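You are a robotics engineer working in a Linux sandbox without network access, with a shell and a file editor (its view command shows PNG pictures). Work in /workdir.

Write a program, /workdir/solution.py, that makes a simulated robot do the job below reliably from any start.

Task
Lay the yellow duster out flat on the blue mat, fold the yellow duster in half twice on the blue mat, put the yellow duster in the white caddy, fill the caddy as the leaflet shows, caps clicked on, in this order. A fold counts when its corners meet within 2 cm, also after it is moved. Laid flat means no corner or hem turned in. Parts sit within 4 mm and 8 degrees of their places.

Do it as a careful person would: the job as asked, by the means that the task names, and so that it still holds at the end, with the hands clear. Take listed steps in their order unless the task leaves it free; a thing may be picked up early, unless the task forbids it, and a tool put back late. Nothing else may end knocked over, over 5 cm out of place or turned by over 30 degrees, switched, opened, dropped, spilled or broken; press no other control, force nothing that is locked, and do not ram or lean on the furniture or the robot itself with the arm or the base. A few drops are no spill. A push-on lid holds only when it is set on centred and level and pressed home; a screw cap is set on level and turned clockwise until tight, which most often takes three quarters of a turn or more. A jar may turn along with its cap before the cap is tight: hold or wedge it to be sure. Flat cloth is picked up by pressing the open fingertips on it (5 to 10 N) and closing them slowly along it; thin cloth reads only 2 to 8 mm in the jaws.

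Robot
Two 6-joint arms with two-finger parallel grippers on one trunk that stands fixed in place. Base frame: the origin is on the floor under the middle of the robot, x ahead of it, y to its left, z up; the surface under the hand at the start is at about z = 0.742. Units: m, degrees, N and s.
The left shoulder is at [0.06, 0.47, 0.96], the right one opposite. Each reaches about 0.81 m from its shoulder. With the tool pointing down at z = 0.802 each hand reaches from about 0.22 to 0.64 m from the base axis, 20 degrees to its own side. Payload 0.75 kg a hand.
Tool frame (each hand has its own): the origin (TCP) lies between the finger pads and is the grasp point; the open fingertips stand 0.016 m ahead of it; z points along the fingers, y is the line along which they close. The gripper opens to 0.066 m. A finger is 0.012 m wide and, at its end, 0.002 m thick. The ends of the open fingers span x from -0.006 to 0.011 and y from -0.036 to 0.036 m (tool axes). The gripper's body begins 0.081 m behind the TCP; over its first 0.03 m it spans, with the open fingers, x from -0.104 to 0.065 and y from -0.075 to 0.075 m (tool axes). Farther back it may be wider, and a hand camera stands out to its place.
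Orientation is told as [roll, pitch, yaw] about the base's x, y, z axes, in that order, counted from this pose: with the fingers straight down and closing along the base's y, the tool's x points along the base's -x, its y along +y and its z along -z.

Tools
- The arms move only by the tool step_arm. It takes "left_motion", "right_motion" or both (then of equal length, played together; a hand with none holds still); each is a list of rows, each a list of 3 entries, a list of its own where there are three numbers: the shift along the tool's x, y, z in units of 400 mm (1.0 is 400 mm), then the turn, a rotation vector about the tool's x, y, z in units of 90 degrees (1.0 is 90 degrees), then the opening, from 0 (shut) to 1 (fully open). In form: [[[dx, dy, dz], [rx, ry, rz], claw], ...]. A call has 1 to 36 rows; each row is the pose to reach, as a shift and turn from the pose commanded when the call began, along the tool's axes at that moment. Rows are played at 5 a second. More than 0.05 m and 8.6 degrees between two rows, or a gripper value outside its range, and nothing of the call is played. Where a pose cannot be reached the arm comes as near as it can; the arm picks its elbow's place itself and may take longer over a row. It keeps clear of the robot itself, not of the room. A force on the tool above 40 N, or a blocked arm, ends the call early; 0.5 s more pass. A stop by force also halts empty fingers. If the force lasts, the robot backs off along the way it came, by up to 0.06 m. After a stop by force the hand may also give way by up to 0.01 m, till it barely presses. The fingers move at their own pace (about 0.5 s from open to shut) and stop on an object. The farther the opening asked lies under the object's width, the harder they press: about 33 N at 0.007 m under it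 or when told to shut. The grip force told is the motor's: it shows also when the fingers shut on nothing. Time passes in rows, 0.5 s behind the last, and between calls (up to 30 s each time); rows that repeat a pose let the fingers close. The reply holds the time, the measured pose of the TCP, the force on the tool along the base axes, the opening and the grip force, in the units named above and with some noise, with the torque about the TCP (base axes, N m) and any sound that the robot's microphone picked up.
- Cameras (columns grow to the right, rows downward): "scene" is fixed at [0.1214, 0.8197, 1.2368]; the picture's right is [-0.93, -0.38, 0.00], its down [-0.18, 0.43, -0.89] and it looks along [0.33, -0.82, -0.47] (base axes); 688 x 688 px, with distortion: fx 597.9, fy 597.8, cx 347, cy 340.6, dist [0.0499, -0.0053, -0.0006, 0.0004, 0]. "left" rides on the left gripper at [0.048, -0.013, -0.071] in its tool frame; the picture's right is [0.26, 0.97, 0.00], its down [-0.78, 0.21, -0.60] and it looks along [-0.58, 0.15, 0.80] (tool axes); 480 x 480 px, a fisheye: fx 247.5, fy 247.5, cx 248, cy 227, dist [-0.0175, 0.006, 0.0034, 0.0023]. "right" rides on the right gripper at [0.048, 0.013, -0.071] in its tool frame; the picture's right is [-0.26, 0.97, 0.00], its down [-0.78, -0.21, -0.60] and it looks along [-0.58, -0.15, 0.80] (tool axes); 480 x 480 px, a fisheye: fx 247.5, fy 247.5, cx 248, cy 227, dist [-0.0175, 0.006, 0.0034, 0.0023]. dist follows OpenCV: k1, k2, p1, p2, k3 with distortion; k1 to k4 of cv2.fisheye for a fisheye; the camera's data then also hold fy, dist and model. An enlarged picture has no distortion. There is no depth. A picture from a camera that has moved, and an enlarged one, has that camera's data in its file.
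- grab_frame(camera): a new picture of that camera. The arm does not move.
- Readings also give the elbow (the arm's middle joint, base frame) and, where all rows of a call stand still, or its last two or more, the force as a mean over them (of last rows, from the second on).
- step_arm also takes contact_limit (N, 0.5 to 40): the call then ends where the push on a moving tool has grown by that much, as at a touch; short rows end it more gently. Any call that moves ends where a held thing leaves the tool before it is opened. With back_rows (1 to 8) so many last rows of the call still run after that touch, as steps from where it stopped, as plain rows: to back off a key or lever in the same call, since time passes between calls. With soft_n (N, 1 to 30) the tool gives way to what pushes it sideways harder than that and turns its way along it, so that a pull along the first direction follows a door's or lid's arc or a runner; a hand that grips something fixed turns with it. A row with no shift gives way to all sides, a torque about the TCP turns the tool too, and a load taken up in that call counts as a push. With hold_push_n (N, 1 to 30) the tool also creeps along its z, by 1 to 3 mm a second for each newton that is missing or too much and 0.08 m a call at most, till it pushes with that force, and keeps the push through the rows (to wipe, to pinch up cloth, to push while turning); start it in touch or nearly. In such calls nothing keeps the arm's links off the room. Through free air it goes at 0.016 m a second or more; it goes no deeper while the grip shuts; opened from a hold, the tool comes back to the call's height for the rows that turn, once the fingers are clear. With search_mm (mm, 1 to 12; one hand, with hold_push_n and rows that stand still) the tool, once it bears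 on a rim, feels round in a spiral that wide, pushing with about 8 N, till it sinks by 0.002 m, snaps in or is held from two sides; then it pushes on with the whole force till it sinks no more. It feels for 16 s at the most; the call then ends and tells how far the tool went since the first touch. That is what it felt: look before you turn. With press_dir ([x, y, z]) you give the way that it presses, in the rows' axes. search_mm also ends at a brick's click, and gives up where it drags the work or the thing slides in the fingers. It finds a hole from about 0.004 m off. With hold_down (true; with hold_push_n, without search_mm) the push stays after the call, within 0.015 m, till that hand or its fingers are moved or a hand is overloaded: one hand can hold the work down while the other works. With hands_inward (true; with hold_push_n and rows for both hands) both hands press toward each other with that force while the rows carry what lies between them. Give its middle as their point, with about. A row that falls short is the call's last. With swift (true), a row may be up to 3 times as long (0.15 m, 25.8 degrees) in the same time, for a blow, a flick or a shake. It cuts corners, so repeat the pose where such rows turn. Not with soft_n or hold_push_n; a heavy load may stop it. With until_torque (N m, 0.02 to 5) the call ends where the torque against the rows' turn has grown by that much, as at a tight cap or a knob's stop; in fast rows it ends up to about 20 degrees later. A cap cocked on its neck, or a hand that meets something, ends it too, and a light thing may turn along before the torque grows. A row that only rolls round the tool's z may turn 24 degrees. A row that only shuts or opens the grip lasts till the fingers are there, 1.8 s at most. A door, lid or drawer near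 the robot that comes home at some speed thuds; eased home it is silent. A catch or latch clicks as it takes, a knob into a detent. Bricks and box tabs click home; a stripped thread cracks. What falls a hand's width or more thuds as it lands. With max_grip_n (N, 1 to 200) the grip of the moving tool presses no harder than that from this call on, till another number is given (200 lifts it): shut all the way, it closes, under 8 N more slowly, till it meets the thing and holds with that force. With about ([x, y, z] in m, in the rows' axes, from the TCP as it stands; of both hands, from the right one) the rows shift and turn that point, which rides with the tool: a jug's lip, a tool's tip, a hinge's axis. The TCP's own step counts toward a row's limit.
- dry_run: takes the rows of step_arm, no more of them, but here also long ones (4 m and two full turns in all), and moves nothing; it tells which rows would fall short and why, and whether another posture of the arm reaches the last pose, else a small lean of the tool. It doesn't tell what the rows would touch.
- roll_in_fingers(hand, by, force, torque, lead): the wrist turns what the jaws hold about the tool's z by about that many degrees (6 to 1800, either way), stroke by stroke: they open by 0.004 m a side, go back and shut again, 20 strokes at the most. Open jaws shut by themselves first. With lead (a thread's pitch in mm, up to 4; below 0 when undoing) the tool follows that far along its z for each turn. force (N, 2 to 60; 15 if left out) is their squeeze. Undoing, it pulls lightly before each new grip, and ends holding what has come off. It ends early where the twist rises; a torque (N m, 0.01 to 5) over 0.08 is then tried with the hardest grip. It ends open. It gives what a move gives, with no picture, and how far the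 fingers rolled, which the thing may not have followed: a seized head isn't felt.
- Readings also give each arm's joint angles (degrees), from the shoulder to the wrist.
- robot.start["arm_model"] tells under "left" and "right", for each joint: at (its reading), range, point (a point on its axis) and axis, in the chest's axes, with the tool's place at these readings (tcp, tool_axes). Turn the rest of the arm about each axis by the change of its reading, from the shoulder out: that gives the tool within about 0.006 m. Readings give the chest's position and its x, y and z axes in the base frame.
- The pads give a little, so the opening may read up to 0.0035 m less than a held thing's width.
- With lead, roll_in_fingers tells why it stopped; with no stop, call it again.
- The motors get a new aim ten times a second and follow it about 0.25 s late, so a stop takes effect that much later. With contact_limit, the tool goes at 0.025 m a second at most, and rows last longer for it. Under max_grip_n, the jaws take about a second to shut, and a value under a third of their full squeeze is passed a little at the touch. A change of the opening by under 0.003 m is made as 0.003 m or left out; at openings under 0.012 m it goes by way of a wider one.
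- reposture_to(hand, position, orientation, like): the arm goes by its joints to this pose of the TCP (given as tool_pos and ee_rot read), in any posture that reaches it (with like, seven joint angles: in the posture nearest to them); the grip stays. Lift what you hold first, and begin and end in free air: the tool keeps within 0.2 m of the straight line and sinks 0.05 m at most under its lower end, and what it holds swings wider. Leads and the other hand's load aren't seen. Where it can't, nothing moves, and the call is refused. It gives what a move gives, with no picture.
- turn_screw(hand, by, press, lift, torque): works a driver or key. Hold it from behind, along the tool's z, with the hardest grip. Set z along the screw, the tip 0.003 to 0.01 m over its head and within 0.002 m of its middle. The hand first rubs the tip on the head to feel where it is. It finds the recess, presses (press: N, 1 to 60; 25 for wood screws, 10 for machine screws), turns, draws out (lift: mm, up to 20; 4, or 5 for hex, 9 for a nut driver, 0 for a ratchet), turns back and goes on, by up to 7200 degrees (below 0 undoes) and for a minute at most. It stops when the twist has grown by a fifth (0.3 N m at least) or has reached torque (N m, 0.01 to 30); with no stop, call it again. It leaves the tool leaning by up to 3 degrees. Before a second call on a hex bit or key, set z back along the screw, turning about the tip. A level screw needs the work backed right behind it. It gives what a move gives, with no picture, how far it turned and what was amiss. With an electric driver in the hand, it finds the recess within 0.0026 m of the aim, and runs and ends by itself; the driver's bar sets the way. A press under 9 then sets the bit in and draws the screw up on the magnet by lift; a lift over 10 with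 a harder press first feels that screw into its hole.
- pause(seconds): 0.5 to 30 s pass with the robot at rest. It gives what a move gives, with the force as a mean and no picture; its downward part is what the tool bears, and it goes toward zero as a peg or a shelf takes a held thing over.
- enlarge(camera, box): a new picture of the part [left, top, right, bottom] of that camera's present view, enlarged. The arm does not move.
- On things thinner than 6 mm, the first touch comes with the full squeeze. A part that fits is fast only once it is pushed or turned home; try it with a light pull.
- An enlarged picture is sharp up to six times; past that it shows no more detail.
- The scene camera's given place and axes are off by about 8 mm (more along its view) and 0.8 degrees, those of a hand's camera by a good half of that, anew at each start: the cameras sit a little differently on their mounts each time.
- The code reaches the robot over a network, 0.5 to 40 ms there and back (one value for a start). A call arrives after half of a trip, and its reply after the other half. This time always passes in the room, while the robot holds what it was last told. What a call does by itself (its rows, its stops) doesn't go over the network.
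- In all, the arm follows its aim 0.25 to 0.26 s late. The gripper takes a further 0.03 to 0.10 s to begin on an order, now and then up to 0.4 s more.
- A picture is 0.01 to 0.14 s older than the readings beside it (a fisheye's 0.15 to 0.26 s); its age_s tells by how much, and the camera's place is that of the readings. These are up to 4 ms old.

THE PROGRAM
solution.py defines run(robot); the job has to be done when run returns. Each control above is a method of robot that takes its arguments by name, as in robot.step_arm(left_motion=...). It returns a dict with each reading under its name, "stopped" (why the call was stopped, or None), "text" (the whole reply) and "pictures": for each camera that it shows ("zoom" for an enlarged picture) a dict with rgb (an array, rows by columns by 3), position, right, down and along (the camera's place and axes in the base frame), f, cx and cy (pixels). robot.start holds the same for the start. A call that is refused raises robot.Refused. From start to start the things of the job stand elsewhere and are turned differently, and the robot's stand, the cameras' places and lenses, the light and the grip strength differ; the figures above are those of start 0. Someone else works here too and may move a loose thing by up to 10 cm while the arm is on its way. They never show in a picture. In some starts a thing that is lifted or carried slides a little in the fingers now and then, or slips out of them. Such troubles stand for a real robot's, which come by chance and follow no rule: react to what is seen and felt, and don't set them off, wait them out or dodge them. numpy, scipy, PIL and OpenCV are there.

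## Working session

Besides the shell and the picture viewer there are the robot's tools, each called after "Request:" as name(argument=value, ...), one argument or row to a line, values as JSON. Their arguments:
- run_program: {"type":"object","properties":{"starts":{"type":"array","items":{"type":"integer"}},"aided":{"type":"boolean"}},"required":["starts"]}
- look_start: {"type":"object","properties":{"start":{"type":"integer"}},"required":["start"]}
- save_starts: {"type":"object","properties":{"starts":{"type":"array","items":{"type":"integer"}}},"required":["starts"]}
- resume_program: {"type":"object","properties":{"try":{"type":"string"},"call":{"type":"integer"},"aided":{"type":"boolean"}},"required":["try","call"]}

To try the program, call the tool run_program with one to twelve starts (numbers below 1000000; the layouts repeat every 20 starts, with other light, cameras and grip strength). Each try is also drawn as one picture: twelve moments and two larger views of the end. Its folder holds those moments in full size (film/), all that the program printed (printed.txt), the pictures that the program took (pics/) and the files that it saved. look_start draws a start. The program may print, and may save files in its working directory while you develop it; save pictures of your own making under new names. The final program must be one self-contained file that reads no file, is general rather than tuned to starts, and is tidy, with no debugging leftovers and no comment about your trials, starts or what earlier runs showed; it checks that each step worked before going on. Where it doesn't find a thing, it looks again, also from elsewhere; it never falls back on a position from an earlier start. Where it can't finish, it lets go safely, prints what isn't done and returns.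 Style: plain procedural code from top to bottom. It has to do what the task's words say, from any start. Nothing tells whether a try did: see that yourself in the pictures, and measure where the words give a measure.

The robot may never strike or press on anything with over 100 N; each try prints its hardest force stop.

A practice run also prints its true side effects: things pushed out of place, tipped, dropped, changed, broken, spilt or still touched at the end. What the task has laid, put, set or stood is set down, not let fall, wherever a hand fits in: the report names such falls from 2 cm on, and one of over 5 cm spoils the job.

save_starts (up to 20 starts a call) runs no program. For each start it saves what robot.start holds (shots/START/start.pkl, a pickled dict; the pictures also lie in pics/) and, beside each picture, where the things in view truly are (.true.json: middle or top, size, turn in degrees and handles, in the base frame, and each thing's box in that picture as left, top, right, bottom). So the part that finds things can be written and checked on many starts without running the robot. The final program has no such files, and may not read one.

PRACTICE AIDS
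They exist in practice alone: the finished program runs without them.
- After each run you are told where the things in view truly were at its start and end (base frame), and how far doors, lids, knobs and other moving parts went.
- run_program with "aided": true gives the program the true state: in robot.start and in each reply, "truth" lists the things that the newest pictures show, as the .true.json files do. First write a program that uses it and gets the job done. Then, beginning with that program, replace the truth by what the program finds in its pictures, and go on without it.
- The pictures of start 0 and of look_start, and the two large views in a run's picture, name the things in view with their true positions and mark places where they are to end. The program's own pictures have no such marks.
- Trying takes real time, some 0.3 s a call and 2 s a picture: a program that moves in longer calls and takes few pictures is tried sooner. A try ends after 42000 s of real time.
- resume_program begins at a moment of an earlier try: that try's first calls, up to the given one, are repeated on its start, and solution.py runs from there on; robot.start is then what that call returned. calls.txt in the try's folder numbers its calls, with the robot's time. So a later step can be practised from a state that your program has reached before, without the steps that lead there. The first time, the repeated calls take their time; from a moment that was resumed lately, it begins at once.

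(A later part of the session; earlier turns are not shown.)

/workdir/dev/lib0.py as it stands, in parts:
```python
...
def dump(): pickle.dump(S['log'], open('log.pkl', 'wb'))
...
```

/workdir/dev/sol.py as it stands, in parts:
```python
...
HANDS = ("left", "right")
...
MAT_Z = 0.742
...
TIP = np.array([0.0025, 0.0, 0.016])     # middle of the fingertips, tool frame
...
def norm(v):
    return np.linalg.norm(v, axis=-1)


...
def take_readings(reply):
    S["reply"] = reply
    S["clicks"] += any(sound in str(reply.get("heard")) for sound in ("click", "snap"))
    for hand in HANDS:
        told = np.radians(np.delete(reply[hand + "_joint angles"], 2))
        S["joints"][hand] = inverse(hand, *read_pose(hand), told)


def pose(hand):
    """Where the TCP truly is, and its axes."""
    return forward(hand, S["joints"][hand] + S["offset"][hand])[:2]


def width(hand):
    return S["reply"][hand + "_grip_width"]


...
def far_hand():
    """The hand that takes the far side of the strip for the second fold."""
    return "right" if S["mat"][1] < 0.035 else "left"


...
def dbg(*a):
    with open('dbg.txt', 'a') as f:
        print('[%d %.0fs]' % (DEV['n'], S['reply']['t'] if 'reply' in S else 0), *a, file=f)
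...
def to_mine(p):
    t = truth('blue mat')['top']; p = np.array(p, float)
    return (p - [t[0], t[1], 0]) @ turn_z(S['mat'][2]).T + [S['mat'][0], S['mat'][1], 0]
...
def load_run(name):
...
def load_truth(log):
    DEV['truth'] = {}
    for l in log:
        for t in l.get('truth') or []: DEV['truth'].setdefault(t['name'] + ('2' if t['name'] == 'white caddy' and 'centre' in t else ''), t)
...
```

```bash
cd /workdir && cat > dev/stat28.py <<'E'
import sys,glob,os,re
sys.path.insert(0,'/workdir/dev')
from sol import *
rows=[]
for pat in sys.argv[1:]:
 for d in sorted(glob.glob('/workdir/runs/'+pat)):
    log,views=load_run(os.path.basename(d)); load_truth(log); txt=open(d+'/dbg.txt').read().split('\n')
    byn={l['n']:l for l in log}; order=None; cur=None
    def tc(n):
        while n>0:
            for t in byn[n].get('truth') or []:
                if t['name']=='yellow duster': return (to_mine(t['own_corners'])[order]-[0,0,MAT_Z])*1000
            n-=1
    for i,l in enumerate(txt):
        t=re.match(r'\[(\d+) (\d+)s\] (.*)',l)
        if not t: continue
        n,s,r=t.groups(); n=int(n)
        if r.startswith('ORDER'): order=eval(r[6:]); cur=None
        m=re.match(r'T (\w+) ([\d.]+) (\[[^\]]*\]) (\[\[.*\]\])',r)
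        if m and order and m[1]=='ALIGNED': cur=dict(id=d[-13:-10]+'_'+d[-4:],A=np.array(eval(m[4]))[order],bare=[],nips=0,outer=far_hand(),heel=[],n=n)
        if cur is None: continue
        if r.startswith('hem'):
            v=[np.array([float(x) for x in g.split()]) for g in re.findall(r'\[(.*?)\]',r)]; cur['hem'],cur['crease']=v; cur['bare'].append(int(r.split()[-1]))
        if r.startswith('heel'): cur['heel'].append(float(r.split()[1]))
        if r.startswith('nip') and cur['bare']:
            cur['nips']+=1
            k=n
            while 'max_grip_n' in byn[k]['kw']: k-=1
            if cur['nips']==1: cur['pre']=tc(k)
            cur['post']=tc(n)
            for key,j in (('at',k),('shut',n)):
                take_readings(byn[j]); cur[key]={('C' if h==far_hand() else 'N'):(pose(h)[0]+pose(h)[1]@TIP)*1000 for h in HANDS}
                cur[key+'R']={('C' if h==far_hand() else 'N'):pose(h)[1] for h in HANDS}
            cur['w']={('C' if h==far_hand() else 'N'):width(h)*1000 for h in HANDS}
        if m and m[1] in('lifted','hang','down'): cur[m[1]]=np.array(eval(m[4]))[order]
        if m and m[1]=='FOLD2':
            cur['F']=np.array(eval(m[4]))[order]
            if cur['nips'] and np.ptp(cur['F'][:,1])<200: rows.append(cur)
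            cur=None
pickle.dump(rows,open('/workdir/dev/f2.pkl','wb'))
f=lambda v:'%3d,%3d'%(v[0],v[1])
for c in sorted(rows,key=lambda c:c['F'][0,0]-c['F'][1,0]):
    print(c['id'],c['outer'][0],'T1-B1:',*[f(c[k][0]-c[k][1]) if k in c else '   -   ' for k in('A','pre','post','lifted','F')],'| T2-B2:',*[f(c[k][3]-c[k][2]) if k in c else '   -   ' for k in('A','pre','post','lifted','F')],'| B2-B1',f(c['F'][2]-c['F'][1]),'bare',c['bare'],'w %.1f %.1f'%(c['w']['N'],c['w']['C']),'n',c['nips'])
E
python3 dev/stat28.py '042_*' '043_*' '044_*' '045_*'
```

```text
045_5538 l T1-B1:   4, -6   4, -1   9,  2   9,  7 -151, 67 | T2-B2:   1, -6   0, -5   4,-17  -6,-22 -111, -9 | B2-B1 -33, 78 bare [5, 7] w 1.9 4.6 n 1
044_5281 l T1-B1:   1, -3  -2,  2   3,  2   6,  5 -112, 45 | T2-B2:   0, -5   0, -5   7, -9   2,-14 -68,-25 | B2-B1 -38, 86 bare [3, 9] w 2.2 9.7 n 1
044_5380 r T1-B1:   0, -4  -5,  2  -8, 17 -19, 25 -99, 18 | T2-B2:  -2, -5  -6, -7 -11,-21 -11,-21 -94,-29 | B2-B1 -12, 47 bare [4, 14, 7] w 2.2 9.2 n 1
045_5550 r T1-B1: -10,-10  -9,-14  -5,-13 -15, -3 -68,-15 | T2-B2:   2, -9   2, -5  10, -2  11, -3 -87,-65 | B2-B1   6, 33 bare [17, 8] w 10.5 8.6 n 2
044_5426 r T1-B1:   1, -4   3, -3   2,  8   3,  7  -9,-18 | T2-B2:   1, -6   1, -5   4,-10   5, -7  -5,-13 | B2-B1  -4,  4 bare [7] w 2.9 8.8 n 2
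044_5404 r T1-B1: -11,  7 -11,  8  -3,  3  -3,  5  -4,-10 | T2-B2:   4, -1   5, -1  12,  0  14,  1   8, -4 | B2-B1  -3,  4 bare [2, 6] w 2.6 8.2 n 1
043_5241 l T1-B1:   4, -2   3,  0  10, -2   9, -4  -2,-11 | T2-B2:   0, -9   1, -7  13, -5  12, -3   5,  1 | B2-B1  31, 34 bare [7, 10] w 2.4 10.1 n 2
044_5303 r T1-B1:   3, -3   3, -1  12, -2  11, -3  -1,-20 | T2-B2:  -1, -8  -1,-15   8, -6   8, -4  11,  1 | B2-B1   3, -1 bare [1, 6] w 2.7 8.7 n 1
043_5073 r T1-B1:   5, -2   6, -1  10,  0   9, -1   0, -6 | T2-B2:   1, -9   2, -7   7,  0   9,  0   6, -1 | B2-B1   3,  7 bare [8] w 4.2 7.3 n 1
043_5232 l T1-B1:   2, -3   0,  1   8,  0   8, -1   0,-11 | T2-B2:   3, -4   2, -3  11,  0  13,  0  10, -1 | B2-B1  12,  9 bare [6, 12] w 3.9 9.0 n 1
044_5303 r T1-B1:   1, -3   1, -1   4,  2   4,  0   0, -4 | T2-B2:   4, -6   3, -1  13,  2  13,  2  12,  6 | B2-B1   1,  3 bare [11, 5] w 2.5 9.1 n 1
042_4800 r T1-B1:   4, -3   4, -3   9,  0   9,  0   2, -9 | T2-B2:   2, -6   1, -6   6,  2   6,  4   4,  2 | B2-B1  -2,  4 bare [9] w 4.3 8.5 n 1
043_5182 l T1-B1:   2, -5   1, -2   3,  0   5,  1   2, -2 | T2-B2:   0, -8   0, -9   6, -8   6, -9  -9,-28 | B2-B1  13,  5 bare [4, 7] w 2.7 8.1 n 1
044_5368 r T1-B1:   2, -5   3, -3  10, -4  10, -5   2,-10 | T2-B2:  -5, -7  -7,-11  -3, -6  -3, -5   5, -1 | B2-B1   0,  5 bare [4, 7] w 2.6 8.4 n 1
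044_5474 r T1-B1:   9, -4   5, -2   8,  0   9,  0   2, -8 | T2-B2:   4, -5   1, -5   6, -3   7, -3   5, -1 | B2-B1   3,  7 bare [10, 6] w 3.5 9.5 n 1
044_5497 r T1-B1:   4, -3   3, -3   9, -1  10, -1   2, 29 | T2-B2:   4, -3   3, -3   5,  1   6,  2  41,  4 | B2-B1  26, -9 bare [8] w 4.3 8.3 n 1
045_5521 l T1-B1:   4, -5   6, -3   8,  1  10,  1   2, -8 | T2-B2:   2, -6   5, -6  12, -1  12, -1   7,  0 | B2-B1  10,  5 bare [5, 7] w 3.4 7.7 n 1
045_5523 r T1-B1:   0, -6   1, -5   6,  0   7,  0   2,  0 | T2-B2:  -2, -6  -4, -8   0, -5   3, -6   4, -9 | B2-B1 -12,  7 bare [3, 7] w 2.8 8.6 n 1
044_5497 r T1-B1:   1,  2   1,  0   5, -2   5, -1   3, -7 | T2-B2:   1, -5   0, -5   7,  0   8,  0   4,  3 | B2-B1   2,  5 bare [9] w 4.7 8.6 n 1
044_5342 l T1-B1:  -1, -4  -1, -3   3,  0   5,  1   4, -6 | T2-B2:   1, -6   0, -5  10,  0   9,  0   6,  3 | B2-B1  -1,  1 bare [7] w 3.6 9.9 n 1
045_5526 r T1-B1:   3, -5   5, -2  17,  0  17, -1   4,-12 | T2-B2:   1, -9   0,-10   7, -5   7, -5   4, -8 | B2-B1 -38,-30 bare [3, 7] w 2.9 7.4 n 2
042_4989 r T1-B1:   4, -4   5, -3  11, -3  11, -4   5,  2 | T2-B2:   2, -8   1,-10  14, -2  18, -4   6,-11 | B2-B1  31,  5 bare [5, 9] w 2.4 8.4 n 1
044_5380 r T1-B1:   5, -6   5, -2  14, -2  15, -3   5, -5 | T2-B2:  -7, -9 -10,-11 -10,-15  -8,-16 -11,-14 | B2-B1   0,  5 bare [1, 7] w 3.0 9.2 n 1
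043_5094 r T1-B1:  -1, -5  -1,  0   5,  0   6,  0   6, -7 | T2-B2:  -1, -5  -3, -6   1, -1   3, -1   7,  0 | B2-B1  -4,  3 bare [3, 8] w 3.3 8.9 n 1
044_5426 r T1-B1:   4, -4   4, -2  10,  1  10,  1   6, -5 | T2-B2:   1, -7   1, -6   4,  0   8,  0   6,  0 | B2-B1  -3,  4 bare [7] w 3.4 8.0 n 1
042_4863 r T1-B1:   4, -2   7,  0  16,  5  16,  6   7, -3 | T2-B2:   0, -7  -6,-14   1,-11   4, -9  20,  0 | B2-B1  17,  3 bare [4, 9, 9, 12] w 2.3 2.1 n 1
045_5520 r T1-B1:   5, -7   7, -5   6,  2   6,  2   7, -1 | T2-B2:   3, -7   3, -7   7, -2   9, -2  21, 11 | B2-B1  -3,  0 bare [9] w 2.3 9.0 n 1
043_5179 r T1-B1:   4, -4   3, -4  12, -7  12, -8   8,  3 | T2-B2:   1, -5   0, -5   3, -3   5, -3  14,  7 | B2-B1  -6,  4 bare [6, 7] w 2.4 8.8 n 1
044_5338 l T1-B1:   1, -5   1, -3   2,  2   2,  2   8,  0 | T2-B2:   5, -6   4, -5  10, -1  10, -2  12,  2 | B2-B1  22,  4 bare [10, 6] w 2.8 9.0 n 1
042_5010 r T1-B1:   3,  0   4,  1  12,  0  11,  0   9, -4 | T2-B2:   5, -3   4, -4  11,  0  10,  1   9,  3 | B2-B1   2,  8 bare [7, 9, 10] w 3.8 8.4 n 1
044_5342 l T1-B1:  -2, -1  -3, -1   4, -3   6, -1   9, -7 | T2-B2:   0, -7   0, -6   8, -5   9, -4   4, -2 | B2-B1   4,  8 bare [8] w 3.3 9.9 n 1
045_5522 l T1-B1:   5, -6   4, -6   6,  2   6,  3   9, -7 | T2-B2:  -3,-10  -3, -9   0, -8   0, -8  -6,-11 | B2-B1 -10, 14 bare [6] w 3.1 8.2 n 1
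045_5520 r T1-B1:   5, -4   4, -4  11, -6  11, -6  10,  1 | T2-B2:   2, -5   2, -5   3, -6   6, -8  16,  2 | B2-B1  -2, 12 bare [8] w 2.3 9.0 n 1
045_5522 l T1-B1:   3, -5   2, -1   8,  1   8,  3  10, -1 | T2-B2:   4, -6   2, -7  11, -6  13, -6  15,  4 | B2-B1 -16,  4 bare [4, 10] w 2.3 8.6 n 1
042_4842 l T1-B1:   4, -5   3, -4  11, -1  13,  0  11, -3 | T2-B2:   2, -6   3, -6  13, -3  12, -1   9,  2 | B2-B1  -4, -1 bare [10] w 2.4 9.0 n 1
045_5532 l T1-B1:  -2, -3   0,  0   6,  1   7,  2  12, -2 | T2-B2:  -4, -7  -2,-13  15, -4  15, -3  14,  3 | B2-B1   0,  0 bare [0, 5, 7] w 2.6 8.5 n 1
045_5532 l T1-B1:   3, -6   2, -2  10, -4  10, -5  12,  1 | T2-B2:  -6, -9  -5,-10  -2, -9  -3, -9   2, -2 | B2-B1   2,  2 bare [4, 8] w 2.2 7.8 n 1
042_4968 r T1-B1:   2, -5   4, -4  13, -3  12, -4  13,  3 | T2-B2:  -3, -7  -6,-11   0, -7   1, -7   8,  1 | B2-B1   0,  1 bare [4, 7] w 2.4 9.2 n 1
044_5509 r T1-B1:  -1,  1   2,  0  10,  0  10,  2  13, -9 | T2-B2:   2, -6   0, -6   2, -4   5, -4   6, -4 | B2-B1   1,  4 bare [3, 7] w 3.9 11.8 n 1
045_5529 r T1-B1:   8, -8   7, -8  15,-10  15,-10  13, 17 | T2-B2:   0,-11   0, -6   4, -6   5, -5  -4,-10 | B2-B1  -3, 15 bare [6] w 1.6 8.6 n 2
045_5537 r T1-B1:   4, -7   3, -6  10,  0   9, -1  13, -1 | T2-B2:   1, -7   0, -7   8, -6   7, -6  -7,-18 | B2-B1  11,  2 bare [7] w 2.4 8.0 n 1
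045_5523 r T1-B1:   4, -6   5, -5  16, -5  17, -6  14,  7 | T2-B2:  -3, -5  -5, -7  -2, -6   0, -8  -7,-19 | B2-B1 -10,  9 bare [3, 6] w 2.8 8.4 n 1
045_5537 r T1-B1:   5, -6   4, -6  12, -5  10, -6  14,  1 | T2-B2:  -1, -6  -1, -5   5, -4   5, -4   6, -4 | B2-B1 -11,  0 bare [8] w 2.4 7.0 n 1
044_5338 l T1-B1:   2,  1   1,  1  10,  0  11, -2  15, -9 | T2-B2:   4, -3   4, -2   8,  0   8,  0   8,  0 | B2-B1 -12, 12 bare [8] w 3.8 8.6 n 1
044_5452 l T1-B1:   8,-11   7, -9   2,  0   2, -2  18,  3 | T2-B2:   3, -7   2, -5  10, -6   8,-11   7, -6 | B2-B1 -14, -1 bare [14, 6] w 2.6 10.3 n 1
045_5522 l T1-B1:   5, -7   4, -5  11, -5  13, -5  18, -2 | T2-B2:  -3, -6  -4, -7   0, -4   0, -5   2, -5 | B2-B1   2, 13 bare [4, 7] w 2.7 8.6 n 1
042_4926 r T1-B1:   4, -3   7,  0  10,  3  10,  3  21, -2 | T2-B2:   2, -4   8, -7  12, -5  12, -6  13,  1 | B2-B1  -5,  3 bare [10] w 2.2 8.0 n 1
044_5509 r T1-B1:   3, -4   1, -2  16,  0  15,  0  21, -2 | T2-B2:  -4, -7  -4, -6   2, -7   3, -8  13,  0 | B2-B1  19,  2 bare [4, 8] w 2.8 2.5 n 2
045_5524 r T1-B1:   5, -5   7, -4  13,  0  13, -2  21,  2 | T2-B2:  -1, -8  -1, -8   8, -7   9, -8  18, -5 | B2-B1  21,  4 bare [7] w 1.9 1.5 n 2
045_5528 r T1-B1:   4, -8   3, -1  16, -7  16,-10  21,  4 | T2-B2:   4, -3   2, -3   4, -3  -3,-11 -13, -8 | B2-B1  35, 31 bare [2, 10, 6] w 7.6 8.9 n 1
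043_5115 r T1-B1:   8, -2  16,  1  21,  1  21,  0  28,  3 | T2-B2:   3, -7  15, -6  18, -9  20,-11  29,  1 | B2-B1  24,  3 bare [14] w 2.3 7.4 n 1
045_5529 r T1-B1:   4, -6   3, -3  10, -5  11, -6  32, 10 | T2-B2:   1, -6  -2,-10   0,-13  -1,-13   2,-13 | B2-B1   4,  3 bare [5, 8] w 3.2 8.6 n 1
045_5529 r T1-B1:   7, -5   6, -5  14,-10  15,-11  33, 16 | T2-B2:   4, -6   3, -6  14, -4  15, -3  15,-13 | B2-B1 -12,  6 bare [10] w 2.3 7.9 n 1
042_5031 r T1-B1:   0, -5   0, -2  17,  5  16,  8  38, 14 | T2-B2:   0, -6  -5,-12   7, -5  10,-11   0, -9 | B2-B1  21, 10 bare [4, 8, 10] w 2.0 16.7 n 2
045_5537 r T1-B1:   7, -6   7, -6  16, -1  13, -3  50, 23 | T2-B2:  -2, -7  -2, -6   4, -7   3, -8  -4,-28 | B2-B1  -1,  0 bare [7] w 2.4 8.8 n 1
044_5452 l T1-B1:   0, -4   1, -1   6,  0   7,  0  55, -3 | T2-B2:   0, -8  -1,-10   1, -6  -2,-13   1,-11 | B2-B1  -2,  8 bare [3, 7] w 2.9 7.5 n 1
045_5538 l T1-B1:  22, -5  22, -4  26,-10  26, -9  65,-17 | T2-B2: -23,-19 -21,-23 -14,-32 -14,-33 -23,-36 | B2-B1  -3,  5 bare [0, 0, 0, 4] w 2.4 4.9 n 2
```

```bash
cd /workdir && cat > dev/stat29.py <<'E'
import sys,pickle,numpy as np
rows=pickle.load(open('/workdir/dev/f2.pkl','rb'))
out=[]
for c in rows:
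    R=c['atR']['N']; heel=c['at']['N']+R@[5.5,0,0]; R2=c['shutR']['N']; heel2=c['shut']['N']+R2@[5.5,0,0]
    F=c['F']; A=c['A']; mid=(A[1]+A[2])/2; b=c['bare'][-1]; h=heel[0]-c['hem'][0]*1000; h2=heel2[0]-c['hem'][0]*1000
    lean=np.degrees(np.arccos(-R[2,2])); RC=c['atR']['C']; hc=c['at']['C']+RC@[5.5,0,0]
    sp=max(np.linalg.norm((a-b)[:2]) for a in F for b in F)
    out.append((h-b,'%s %s n%d lean %2.0f yaw %+3.0f bare %2d heel-B %+5.1f %+5.1f heel-T %+5.1f z%+.1f w%4.1f | yN %+5.1f %+5.1f yC %+5.1f %+5.1f xC %+5.1f leanC %2.0f wC %4.1f | %s =%d'%(c['id'],c['outer'][0],c['nips'],lean,np.degrees(np.arctan2(-R[0,1],R[1,1])),b,h,h2,h-b,heel[2]-742,c['w']['N'],heel[1]-mid[1],heel2[1]-mid[1],c['at']['C'][1]-c['crease'][1]*1000,c['at']['C'][1]-mid[1],hc[0]-c['crease'][0]*1000,np.degrees(np.arccos(-RC[2,2])),c['w']['C'],' '.join('%3d,%3d'%tuple((F[i]-F[1])[:2]) for i in(0,2,3)),sp)))
for k,l in sorted(out): print(l)
E
python3 dev/stat29.py
```

```text
045_5522 l n1 lean 27 yaw  +2 bare 10 heel-B  +2.9  +2.2 heel-T  -7.1 z+1.6 w 2.3 | yN  -2.6  -2.5 yC  +1.1  +3.9 xC -14.0 leanC 12 wC  8.6 |  10, -1 -16,  4  -1,  8 =26
042_4842 l n1 lean 27 yaw  +1 bare 10 heel-B  +3.0  +3.4 heel-T  -7.0 z+0.7 w 2.4 | yN  +1.2  +2.2 yC  -0.2  +7.9 xC  -9.9 leanC 12 wC  9.0 |  11, -3  -4, -1   5,  1 =15
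043_5232 l n1 lean 27 yaw  -1 bare 12 heel-B  +5.2  +6.9 heel-T  -6.8 z-0.5 w 3.9 | yN  -0.4  +2.1 yC  +0.7  +7.5 xC  -9.6 leanC 12 wC  9.0 |   0,-11  12,  9  22,  8 =29
042_5010 r n1 lean 27 yaw  +2 bare 10 heel-B  +3.3  +2.9 heel-T  -6.7 z-2.2 w 3.8 | yN  +1.8  +1.1 yC  -1.2  +6.0 xC -11.0 leanC 12 wC  8.4 |   9, -4   2,  8  11, 11 =15
045_5520 r n1 lean 31 yaw  +1 bare  9 heel-B  +3.2  +3.1 heel-T  -5.8 z+1.2 w 2.3 | yN  -3.1  -2.9 yC  -1.7  +2.7 xC -10.0 leanC 12 wC  9.0 |   7, -1  -3,  0  18, 11 =23
043_5241 l n2 lean 36 yaw  +7 bare 10 heel-B  +4.5  +7.5 heel-T  -5.5 z-0.9 w 2.4 | yN  -3.4  -5.6 yC  +0.7  +1.8 xC  -6.9 leanC 18 wC 10.1 |  -2,-11  31, 34  36, 35 =59
045_5529 r n1 lean 31 yaw  +0 bare  8 heel-B  +2.6  +3.0 heel-T  -5.4 z+2.0 w 3.2 | yN  -1.4  -0.5 yC  -0.6  +3.8 xC -13.8 leanC 12 wC  8.6 |  32, 10   4,  3   6,-10 =33
042_4800 r n1 lean 31 yaw  +0 bare  9 heel-B  +4.4  +6.3 heel-T  -4.6 z+2.0 w 4.3 | yN  -3.8  -3.5 yC  -2.2  +2.5 xC  -9.1 leanC 12 wC  8.5 |   2, -9  -2,  4   2,  6 =15
042_4926 r n1 lean 37 yaw  +0 bare 10 heel-B  +5.6  +5.7 heel-T  -4.4 z+1.0 w 2.2 | yN  +1.7  -1.7 yC  -2.7  +1.5 xC  -7.4 leanC 18 wC  8.0 |  21, -2  -5,  3   8,  4 =26
045_5524 r n2 lean 37 yaw  +0 bare  7 heel-B  +2.6  +0.4 heel-T  -4.4 z+1.2 w 1.9 | yN  +0.9  -4.5 yC  -0.4  +3.6 xC  -9.4 leanC 15 wC  1.5 |  21,  2  21,  4  39, -1 =39
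045_5532 l n1 lean 27 yaw  -1 bare  7 heel-B  +2.6  +2.8 heel-T  -4.4 z+1.1 w 2.6 | yN  -1.0  -0.7 yC  +2.8  +0.5 xC -11.9 leanC 12 wC  8.5 |  12, -2   0,  0  14,  3 =14
043_5115 r n1 lean 31 yaw  -0 bare 14 heel-B  +9.6 +10.9 heel-T  -4.4 z+0.3 w 2.3 | yN  +0.3  -1.6 yC  -4.6  +4.3 xC  -4.7 leanC 12 wC  7.4 |  28,  3  24,  3  53,  4 =53
045_5523 r n1 lean 37 yaw  -2 bare  7 heel-B  +2.7  +3.2 heel-T  -4.3 z+1.9 w 2.8 | yN  -0.4  -1.3 yC  +0.4  -3.7 xC -11.7 leanC 12 wC  8.6 |   2,  0 -12,  7  -8, -2 =15
044_5342 l n1 lean 27 yaw  -1 bare  7 heel-B  +2.7  +5.0 heel-T  -4.3 z+2.0 w 3.6 | yN  +0.9  +2.3 yC  +1.6  +6.5 xC -10.3 leanC 12 wC  9.9 |   4, -6  -1,  1   5,  4 =10
043_5073 r n1 lean 36 yaw  -1 bare  8 heel-B  +3.8  +5.7 heel-T  -4.2 z+2.4 w 4.2 | yN  -1.9  -3.5 yC  -2.1  +2.8 xC  -9.8 leanC 12 wC  7.3 |   0, -6   3,  7   9,  6 =15
045_5529 r n2 lean 37 yaw  -0 bare  6 heel-B  +1.8  +0.7 heel-T  -4.2 z+1.1 w 1.6 | yN  -0.2  -2.1 yC  -4.9  -7.5 xC  -6.8 leanC 18 wC  8.6 |  13, 17  -3, 15  -7,  5 =23
045_5529 r n1 lean 36 yaw  +1 bare 10 heel-B  +5.9  +6.0 heel-T  -4.1 z+2.2 w 2.3 | yN  +2.3  +2.2 yC  +0.0  +4.2 xC -14.6 leanC 18 wC  7.9 |  33, 16 -12,  6   3, -7 =46
043_5094 r n1 lean 27 yaw  -1 bare  8 heel-B  +4.0  +6.2 heel-T  -4.0 z+0.2 w 3.3 | yN  +2.4  -1.0 yC  +0.3  +5.2 xC  -9.1 leanC 12 wC  8.9 |   6, -7  -4,  3   3,  3 =14
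045_5520 r n1 lean 27 yaw  +1 bare  8 heel-B  +4.0  +3.6 heel-T  -4.0 z+1.0 w 2.3 | yN  +1.4  +1.7 yC  -2.1  -2.6 xC -12.5 leanC 12 wC  9.0 |  10,  1  -2, 12  14, 14 =19
045_5537 r n1 lean 37 yaw  -1 bare  7 heel-B  +3.0  +3.2 heel-T  -4.0 z+1.1 w 2.4 | yN  -2.3  -1.8 yC  +0.3  +2.8 xC -12.8 leanC 18 wC  8.0 |  13, -1  11,  2   4,-16 =19
042_4989 r n1 lean 36 yaw  -0 bare  9 heel-B  +5.2  +5.4 heel-T  -3.8 z+0.8 w 2.4 | yN  -2.1  -3.9 yC  -0.9  +3.4 xC  -8.9 leanC 18 wC  8.4 |   5,  2  31,  5  37, -6 =37
042_4863 r n1 lean 37 yaw  -1 bare 12 heel-B  +8.2 +11.2 heel-T  -3.8 z+2.0 w 2.3 | yN  -0.9  -5.6 yC  +0.5  +8.2 xC -10.5 leanC 12 wC  2.1 |   7, -3  17,  3  37,  3 =37
044_5281 l n1 lean 30 yaw  +7 bare  9 heel-B  +5.2  +9.5 heel-T  -3.8 z-0.9 w 2.2 | yN  -1.8  -4.3 yC  +0.5  +3.8 xC -10.6 leanC 12 wC  9.7 | -112, 45 -38, 86 -106, 61 =122
044_5497 r n1 lean 36 yaw  +1 bare  9 heel-B  +5.5  +8.2 heel-T  -3.5 z+2.0 w 4.7 | yN  +0.2  -0.3 yC  -0.8  +1.7 xC -10.8 leanC 18 wC  8.6 |   3, -7   2,  5   6,  8 =15
044_5380 r n1 lean 28 yaw  +2 bare  7 heel-B  +3.5  +5.8 heel-T  -3.5 z+1.7 w 3.0 | yN  -0.3  -1.6 yC  -2.1  +3.4 xC  -8.1 leanC 12 wC  9.2 |   5, -5   0,  5 -11, -9 =17
045_5532 l n1 lean 28 yaw  -1 bare  8 heel-B  +4.5  +4.5 heel-T  -3.5 z+1.1 w 2.2 | yN  +0.1  +0.5 yC  +1.4  +0.3 xC -13.0 leanC 12 wC  7.8 |  12,  1   2,  2   4,  0 =12
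044_5404 r n1 lean 30 yaw  +2 bare  6 heel-B  +2.5  +4.1 heel-T  -3.5 z+2.3 w 2.6 | yN  +0.5  -3.7 yC  -1.7  +8.8 xC  -9.4 leanC 12 wC  8.2 |  -4,-10  -3,  4   5,  0 =14
042_5031 r n2 lean 31 yaw  -1 bare 10 heel-B  +6.6  +6.6 heel-T  -3.4 z+0.9 w 2.0 | yN  +2.8  +2.5 yC  -0.4  +4.6 xC  -8.8 leanC 12 wC 16.7 |  38, 14  21, 10  21,  1 =40
044_5426 r n1 lean 37 yaw  +1 bare  7 heel-B  +3.7  +5.5 heel-T  -3.3 z+3.1 w 3.4 | yN  -0.4  -4.6 yC  +0.0  +3.5 xC -10.6 leanC 18 wC  8.0 |   6, -5  -3,  4   3,  4 =12
043_5182 l n1 lean 27 yaw  +2 bare  7 heel-B  +3.8  +5.4 heel-T  -3.2 z+1.1 w 2.7 | yN  -0.8  +2.4 yC  +2.8 +16.2 xC -10.5 leanC 12 wC  8.1 |   2, -2  13,  5   4,-23 =29
045_5522 l n1 lean 28 yaw  +2 bare  6 heel-B  +2.9  +2.8 heel-T  -3.1 z+1.7 w 3.1 | yN  +0.3  -0.1 yC  +1.6  +3.1 xC -12.8 leanC 12 wC  8.2 |   9, -7 -10, 14 -16,  3 =28
045_5537 r n1 lean 36 yaw  +0 bare  8 heel-B  +4.9  +5.2 heel-T  -3.1 z+1.3 w 2.4 | yN  +0.5  +0.8 yC  -2.3  +1.5 xC -13.3 leanC 18 wC  7.0 |  14,  1 -11,  0  -5, -4 =25
044_5452 l n1 lean 27 yaw  -1 bare  7 heel-B  +3.9  +4.3 heel-T  -3.1 z-1.2 w 2.9 | yN  -0.3  +1.7 yC  +0.7  +1.7 xC -11.0 leanC 12 wC  7.5 |  55, -3  -2,  8  -1, -3 =58
044_5368 r n1 lean 27 yaw  -1 bare  7 heel-B  +3.9  +4.9 heel-T  -3.1 z+0.2 w 2.6 | yN  +1.1  -1.6 yC  +0.0  +1.6 xC -10.6 leanC 12 wC  8.4 |   2,-10   0,  5   5,  4 =15
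045_5526 r n2 lean 36 yaw  -2 bare  7 heel-B  +4.0  +7.6 heel-T  -3.0 z+1.4 w 2.9 | yN  +0.4  +3.6 yC  +1.1  -1.1 xC -10.5 leanC 18 wC  7.4 |   4,-12 -38,-30 -34,-38 =50
044_5509 r n2 lean 31 yaw  +1 bare  8 heel-B  +5.1  +6.4 heel-T  -2.9 z+2.5 w 2.8 | yN  -2.5  -2.0 yC  -1.7  +5.8 xC  -9.8 leanC 12 wC  2.5 |  21, -2  19,  2  32,  2 =32
045_5523 r n1 lean 36 yaw  -1 bare  6 heel-B  +3.2  +3.4 heel-T  -2.8 z+1.9 w 2.8 | yN  -0.1  +1.3 yC  -1.1  -0.1 xC -11.8 leanC 12 wC  8.4 |  14,  7 -10,  9 -17,-10 =35
045_5522 l n1 lean 28 yaw  -3 bare  7 heel-B  +4.4  +4.3 heel-T  -2.6 z+1.8 w 2.7 | yN  +1.9  +0.2 yC  +2.6  -5.5 xC -13.3 leanC 12 wC  8.6 |  18, -2   2, 13   4,  8 =21
045_5537 r n1 lean 27 yaw  -5 bare  7 heel-B  +4.8  +4.2 heel-T  -2.2 z+1.3 w 2.4 | yN  -0.1  +0.2 yC  -0.9 -10.6 xC -13.4 leanC 12 wC  8.8 |  50, 23  -1,  0  -5,-28 =75
043_5179 r n1 lean 30 yaw  +1 bare  7 heel-B  +4.8  +5.4 heel-T  -2.2 z+0.3 w 2.4 | yN  -1.0  -1.6 yC  -1.8  +4.9 xC  -9.4 leanC 12 wC  8.8 |   8,  3  -6,  4   8, 11 =15
044_5342 l n1 lean 30 yaw  -1 bare  8 heel-B  +5.9  +6.6 heel-T  -2.1 z+2.1 w 3.3 | yN  +1.6  +4.9 yC  +1.9  +6.1 xC -10.0 leanC 12 wC  9.9 |   9, -7   4,  8   8,  6 =15
045_5528 r n1 lean 30 yaw  +0 bare  6 heel-B  +3.9  +3.6 heel-T  -2.1 z+1.3 w 7.6 | yN  -4.7  -3.7 yC  -1.8  +2.7 xC -12.8 leanC 12 wC  8.9 |  21,  4  35, 31  22, 23 =46
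044_5338 l n1 lean 28 yaw  +0 bare  8 heel-B  +6.2  +6.3 heel-T  -1.8 z-2.5 w 3.8 | yN  -0.8  -0.0 yC  +0.9  +3.2 xC  -9.8 leanC 12 wC  8.6 |  15, -9 -12, 12  -4, 12 =34
045_5538 l n1 lean 36 yaw  +0 bare  7 heel-B  +5.3  +6.9 heel-T  -1.7 z-1.7 w 1.9 | yN  -1.6  -4.0 yC  +0.7  +5.0 xC -12.0 leanC 18 wC  4.6 | -151, 67 -33, 78 -144, 69 =165
042_4968 r n1 lean 27 yaw  -1 bare  7 heel-B  +5.4  +6.5 heel-T  -1.6 z+1.0 w 2.4 | yN  +0.1  -1.8 yC  -1.7  -1.6 xC -10.2 leanC 12 wC  9.2 |  13,  3   0,  1   8,  2 =13
044_5509 r n1 lean 30 yaw  -1 bare  7 heel-B  +5.9  +7.3 heel-T  -1.1 z+1.9 w 3.9 | yN  -0.6  -2.0 yC  -0.6  +3.5 xC  -9.8 leanC 12 wC 11.8 |  13, -9   1,  4   7,  0 =17
045_5550 r n2 lean 27 yaw  -1 bare  8 heel-B  +7.1  +8.2 heel-T  -0.9 z-0.8 w10.5 | yN  +1.8  +0.7 yC  +2.2  -4.2 xC -11.9 leanC 12 wC  8.6 | -68,-15   6, 33 -81,-32 =108
044_5303 r n1 lean 36 yaw  -0 bare  5 heel-B  +4.1  +5.6 heel-T  -0.9 z+1.2 w 2.5 | yN  +2.8  -1.2 yC  -0.1  +2.2 xC  -9.6 leanC 12 wC  9.1 |   0, -4   1,  3  13,  9 =18
044_5474 r n1 lean 27 yaw  -0 bare  6 heel-B  +5.5  +6.0 heel-T  -0.5 z+1.2 w 3.5 | yN  +1.0  -1.6 yC  -1.4  +1.2 xC -10.4 leanC 12 wC  9.5 |   2, -8   3,  7   8,  6 =15
044_5452 l n1 lean 27 yaw  +1 bare  6 heel-B  +5.6  +7.1 heel-T  -0.4 z-1.2 w 2.6 | yN  -3.6  -1.6 yC  +0.6  +1.9 xC -10.7 leanC 12 wC 10.3 |  18,  3 -14, -1  -7, -7 =32
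044_5338 l n1 lean 27 yaw  +1 bare  6 heel-B  +5.8  +7.3 heel-T  -0.2 z-2.4 w 2.8 | yN  -0.5  -1.5 yC  +0.3  +4.2 xC  -9.4 leanC 12 wC  9.0 |   8,  0  22,  4  34,  6 =34
044_5426 r n2 lean 31 yaw  +0 bare  7 heel-B  +7.2  +7.0 heel-T  +0.2 z+2.9 w 2.9 | yN  +0.9  -1.6 yC  +3.1  +7.6 xC  -9.7 leanC 12 wC  8.8 |  -9,-18  -4,  4  -9, -9 =22
044_5497 r n1 lean 36 yaw  +0 bare  8 heel-B  +8.3 +10.9 heel-T  +0.3 z+2.1 w 4.3 | yN  -0.6  -3.6 yC  -1.0  +2.9 xC  -9.7 leanC 18 wC  8.3 |   2, 29  26, -9  67, -5 =73
044_5303 r n1 lean 36 yaw  +2 bare  6 heel-B  +6.4  +9.3 heel-T  +0.4 z+1.5 w 2.7 | yN  +3.1  -1.2 yC  +0.3  +9.3 xC -10.3 leanC 12 wC  8.7 |  -1,-20   3, -1  14,  0 =25
045_5521 l n1 lean 36 yaw  +2 bare  7 heel-B  +7.4  +7.4 heel-T  +0.4 z-1.4 w 3.4 | yN  -4.5  -5.6 yC  -2.1  +5.6 xC -11.0 leanC 18 wC  7.7 |   2, -8  10,  5  17,  5 =19
044_5380 r n1 lean 31 yaw  -0 bare  7 heel-B  +8.4  +9.3 heel-T  +1.4 z+2.7 w 2.2 | yN  -2.2  -3.8 yC  -1.4  -2.7 xC  -9.1 leanC 12 wC  9.2 | -99, 18 -12, 47 -106, 18 =107
045_5538 l n2 lean 28 yaw  +5 bare  4 heel-B  +5.6 +13.5 heel-T  +1.6 z-2.5 w 2.4 | yN  -2.7  -8.8 yC  -2.6  -1.2 xC -10.5 leanC 13 wC  4.9 |  65,-17  -3,  5 -26,-31 =92
```

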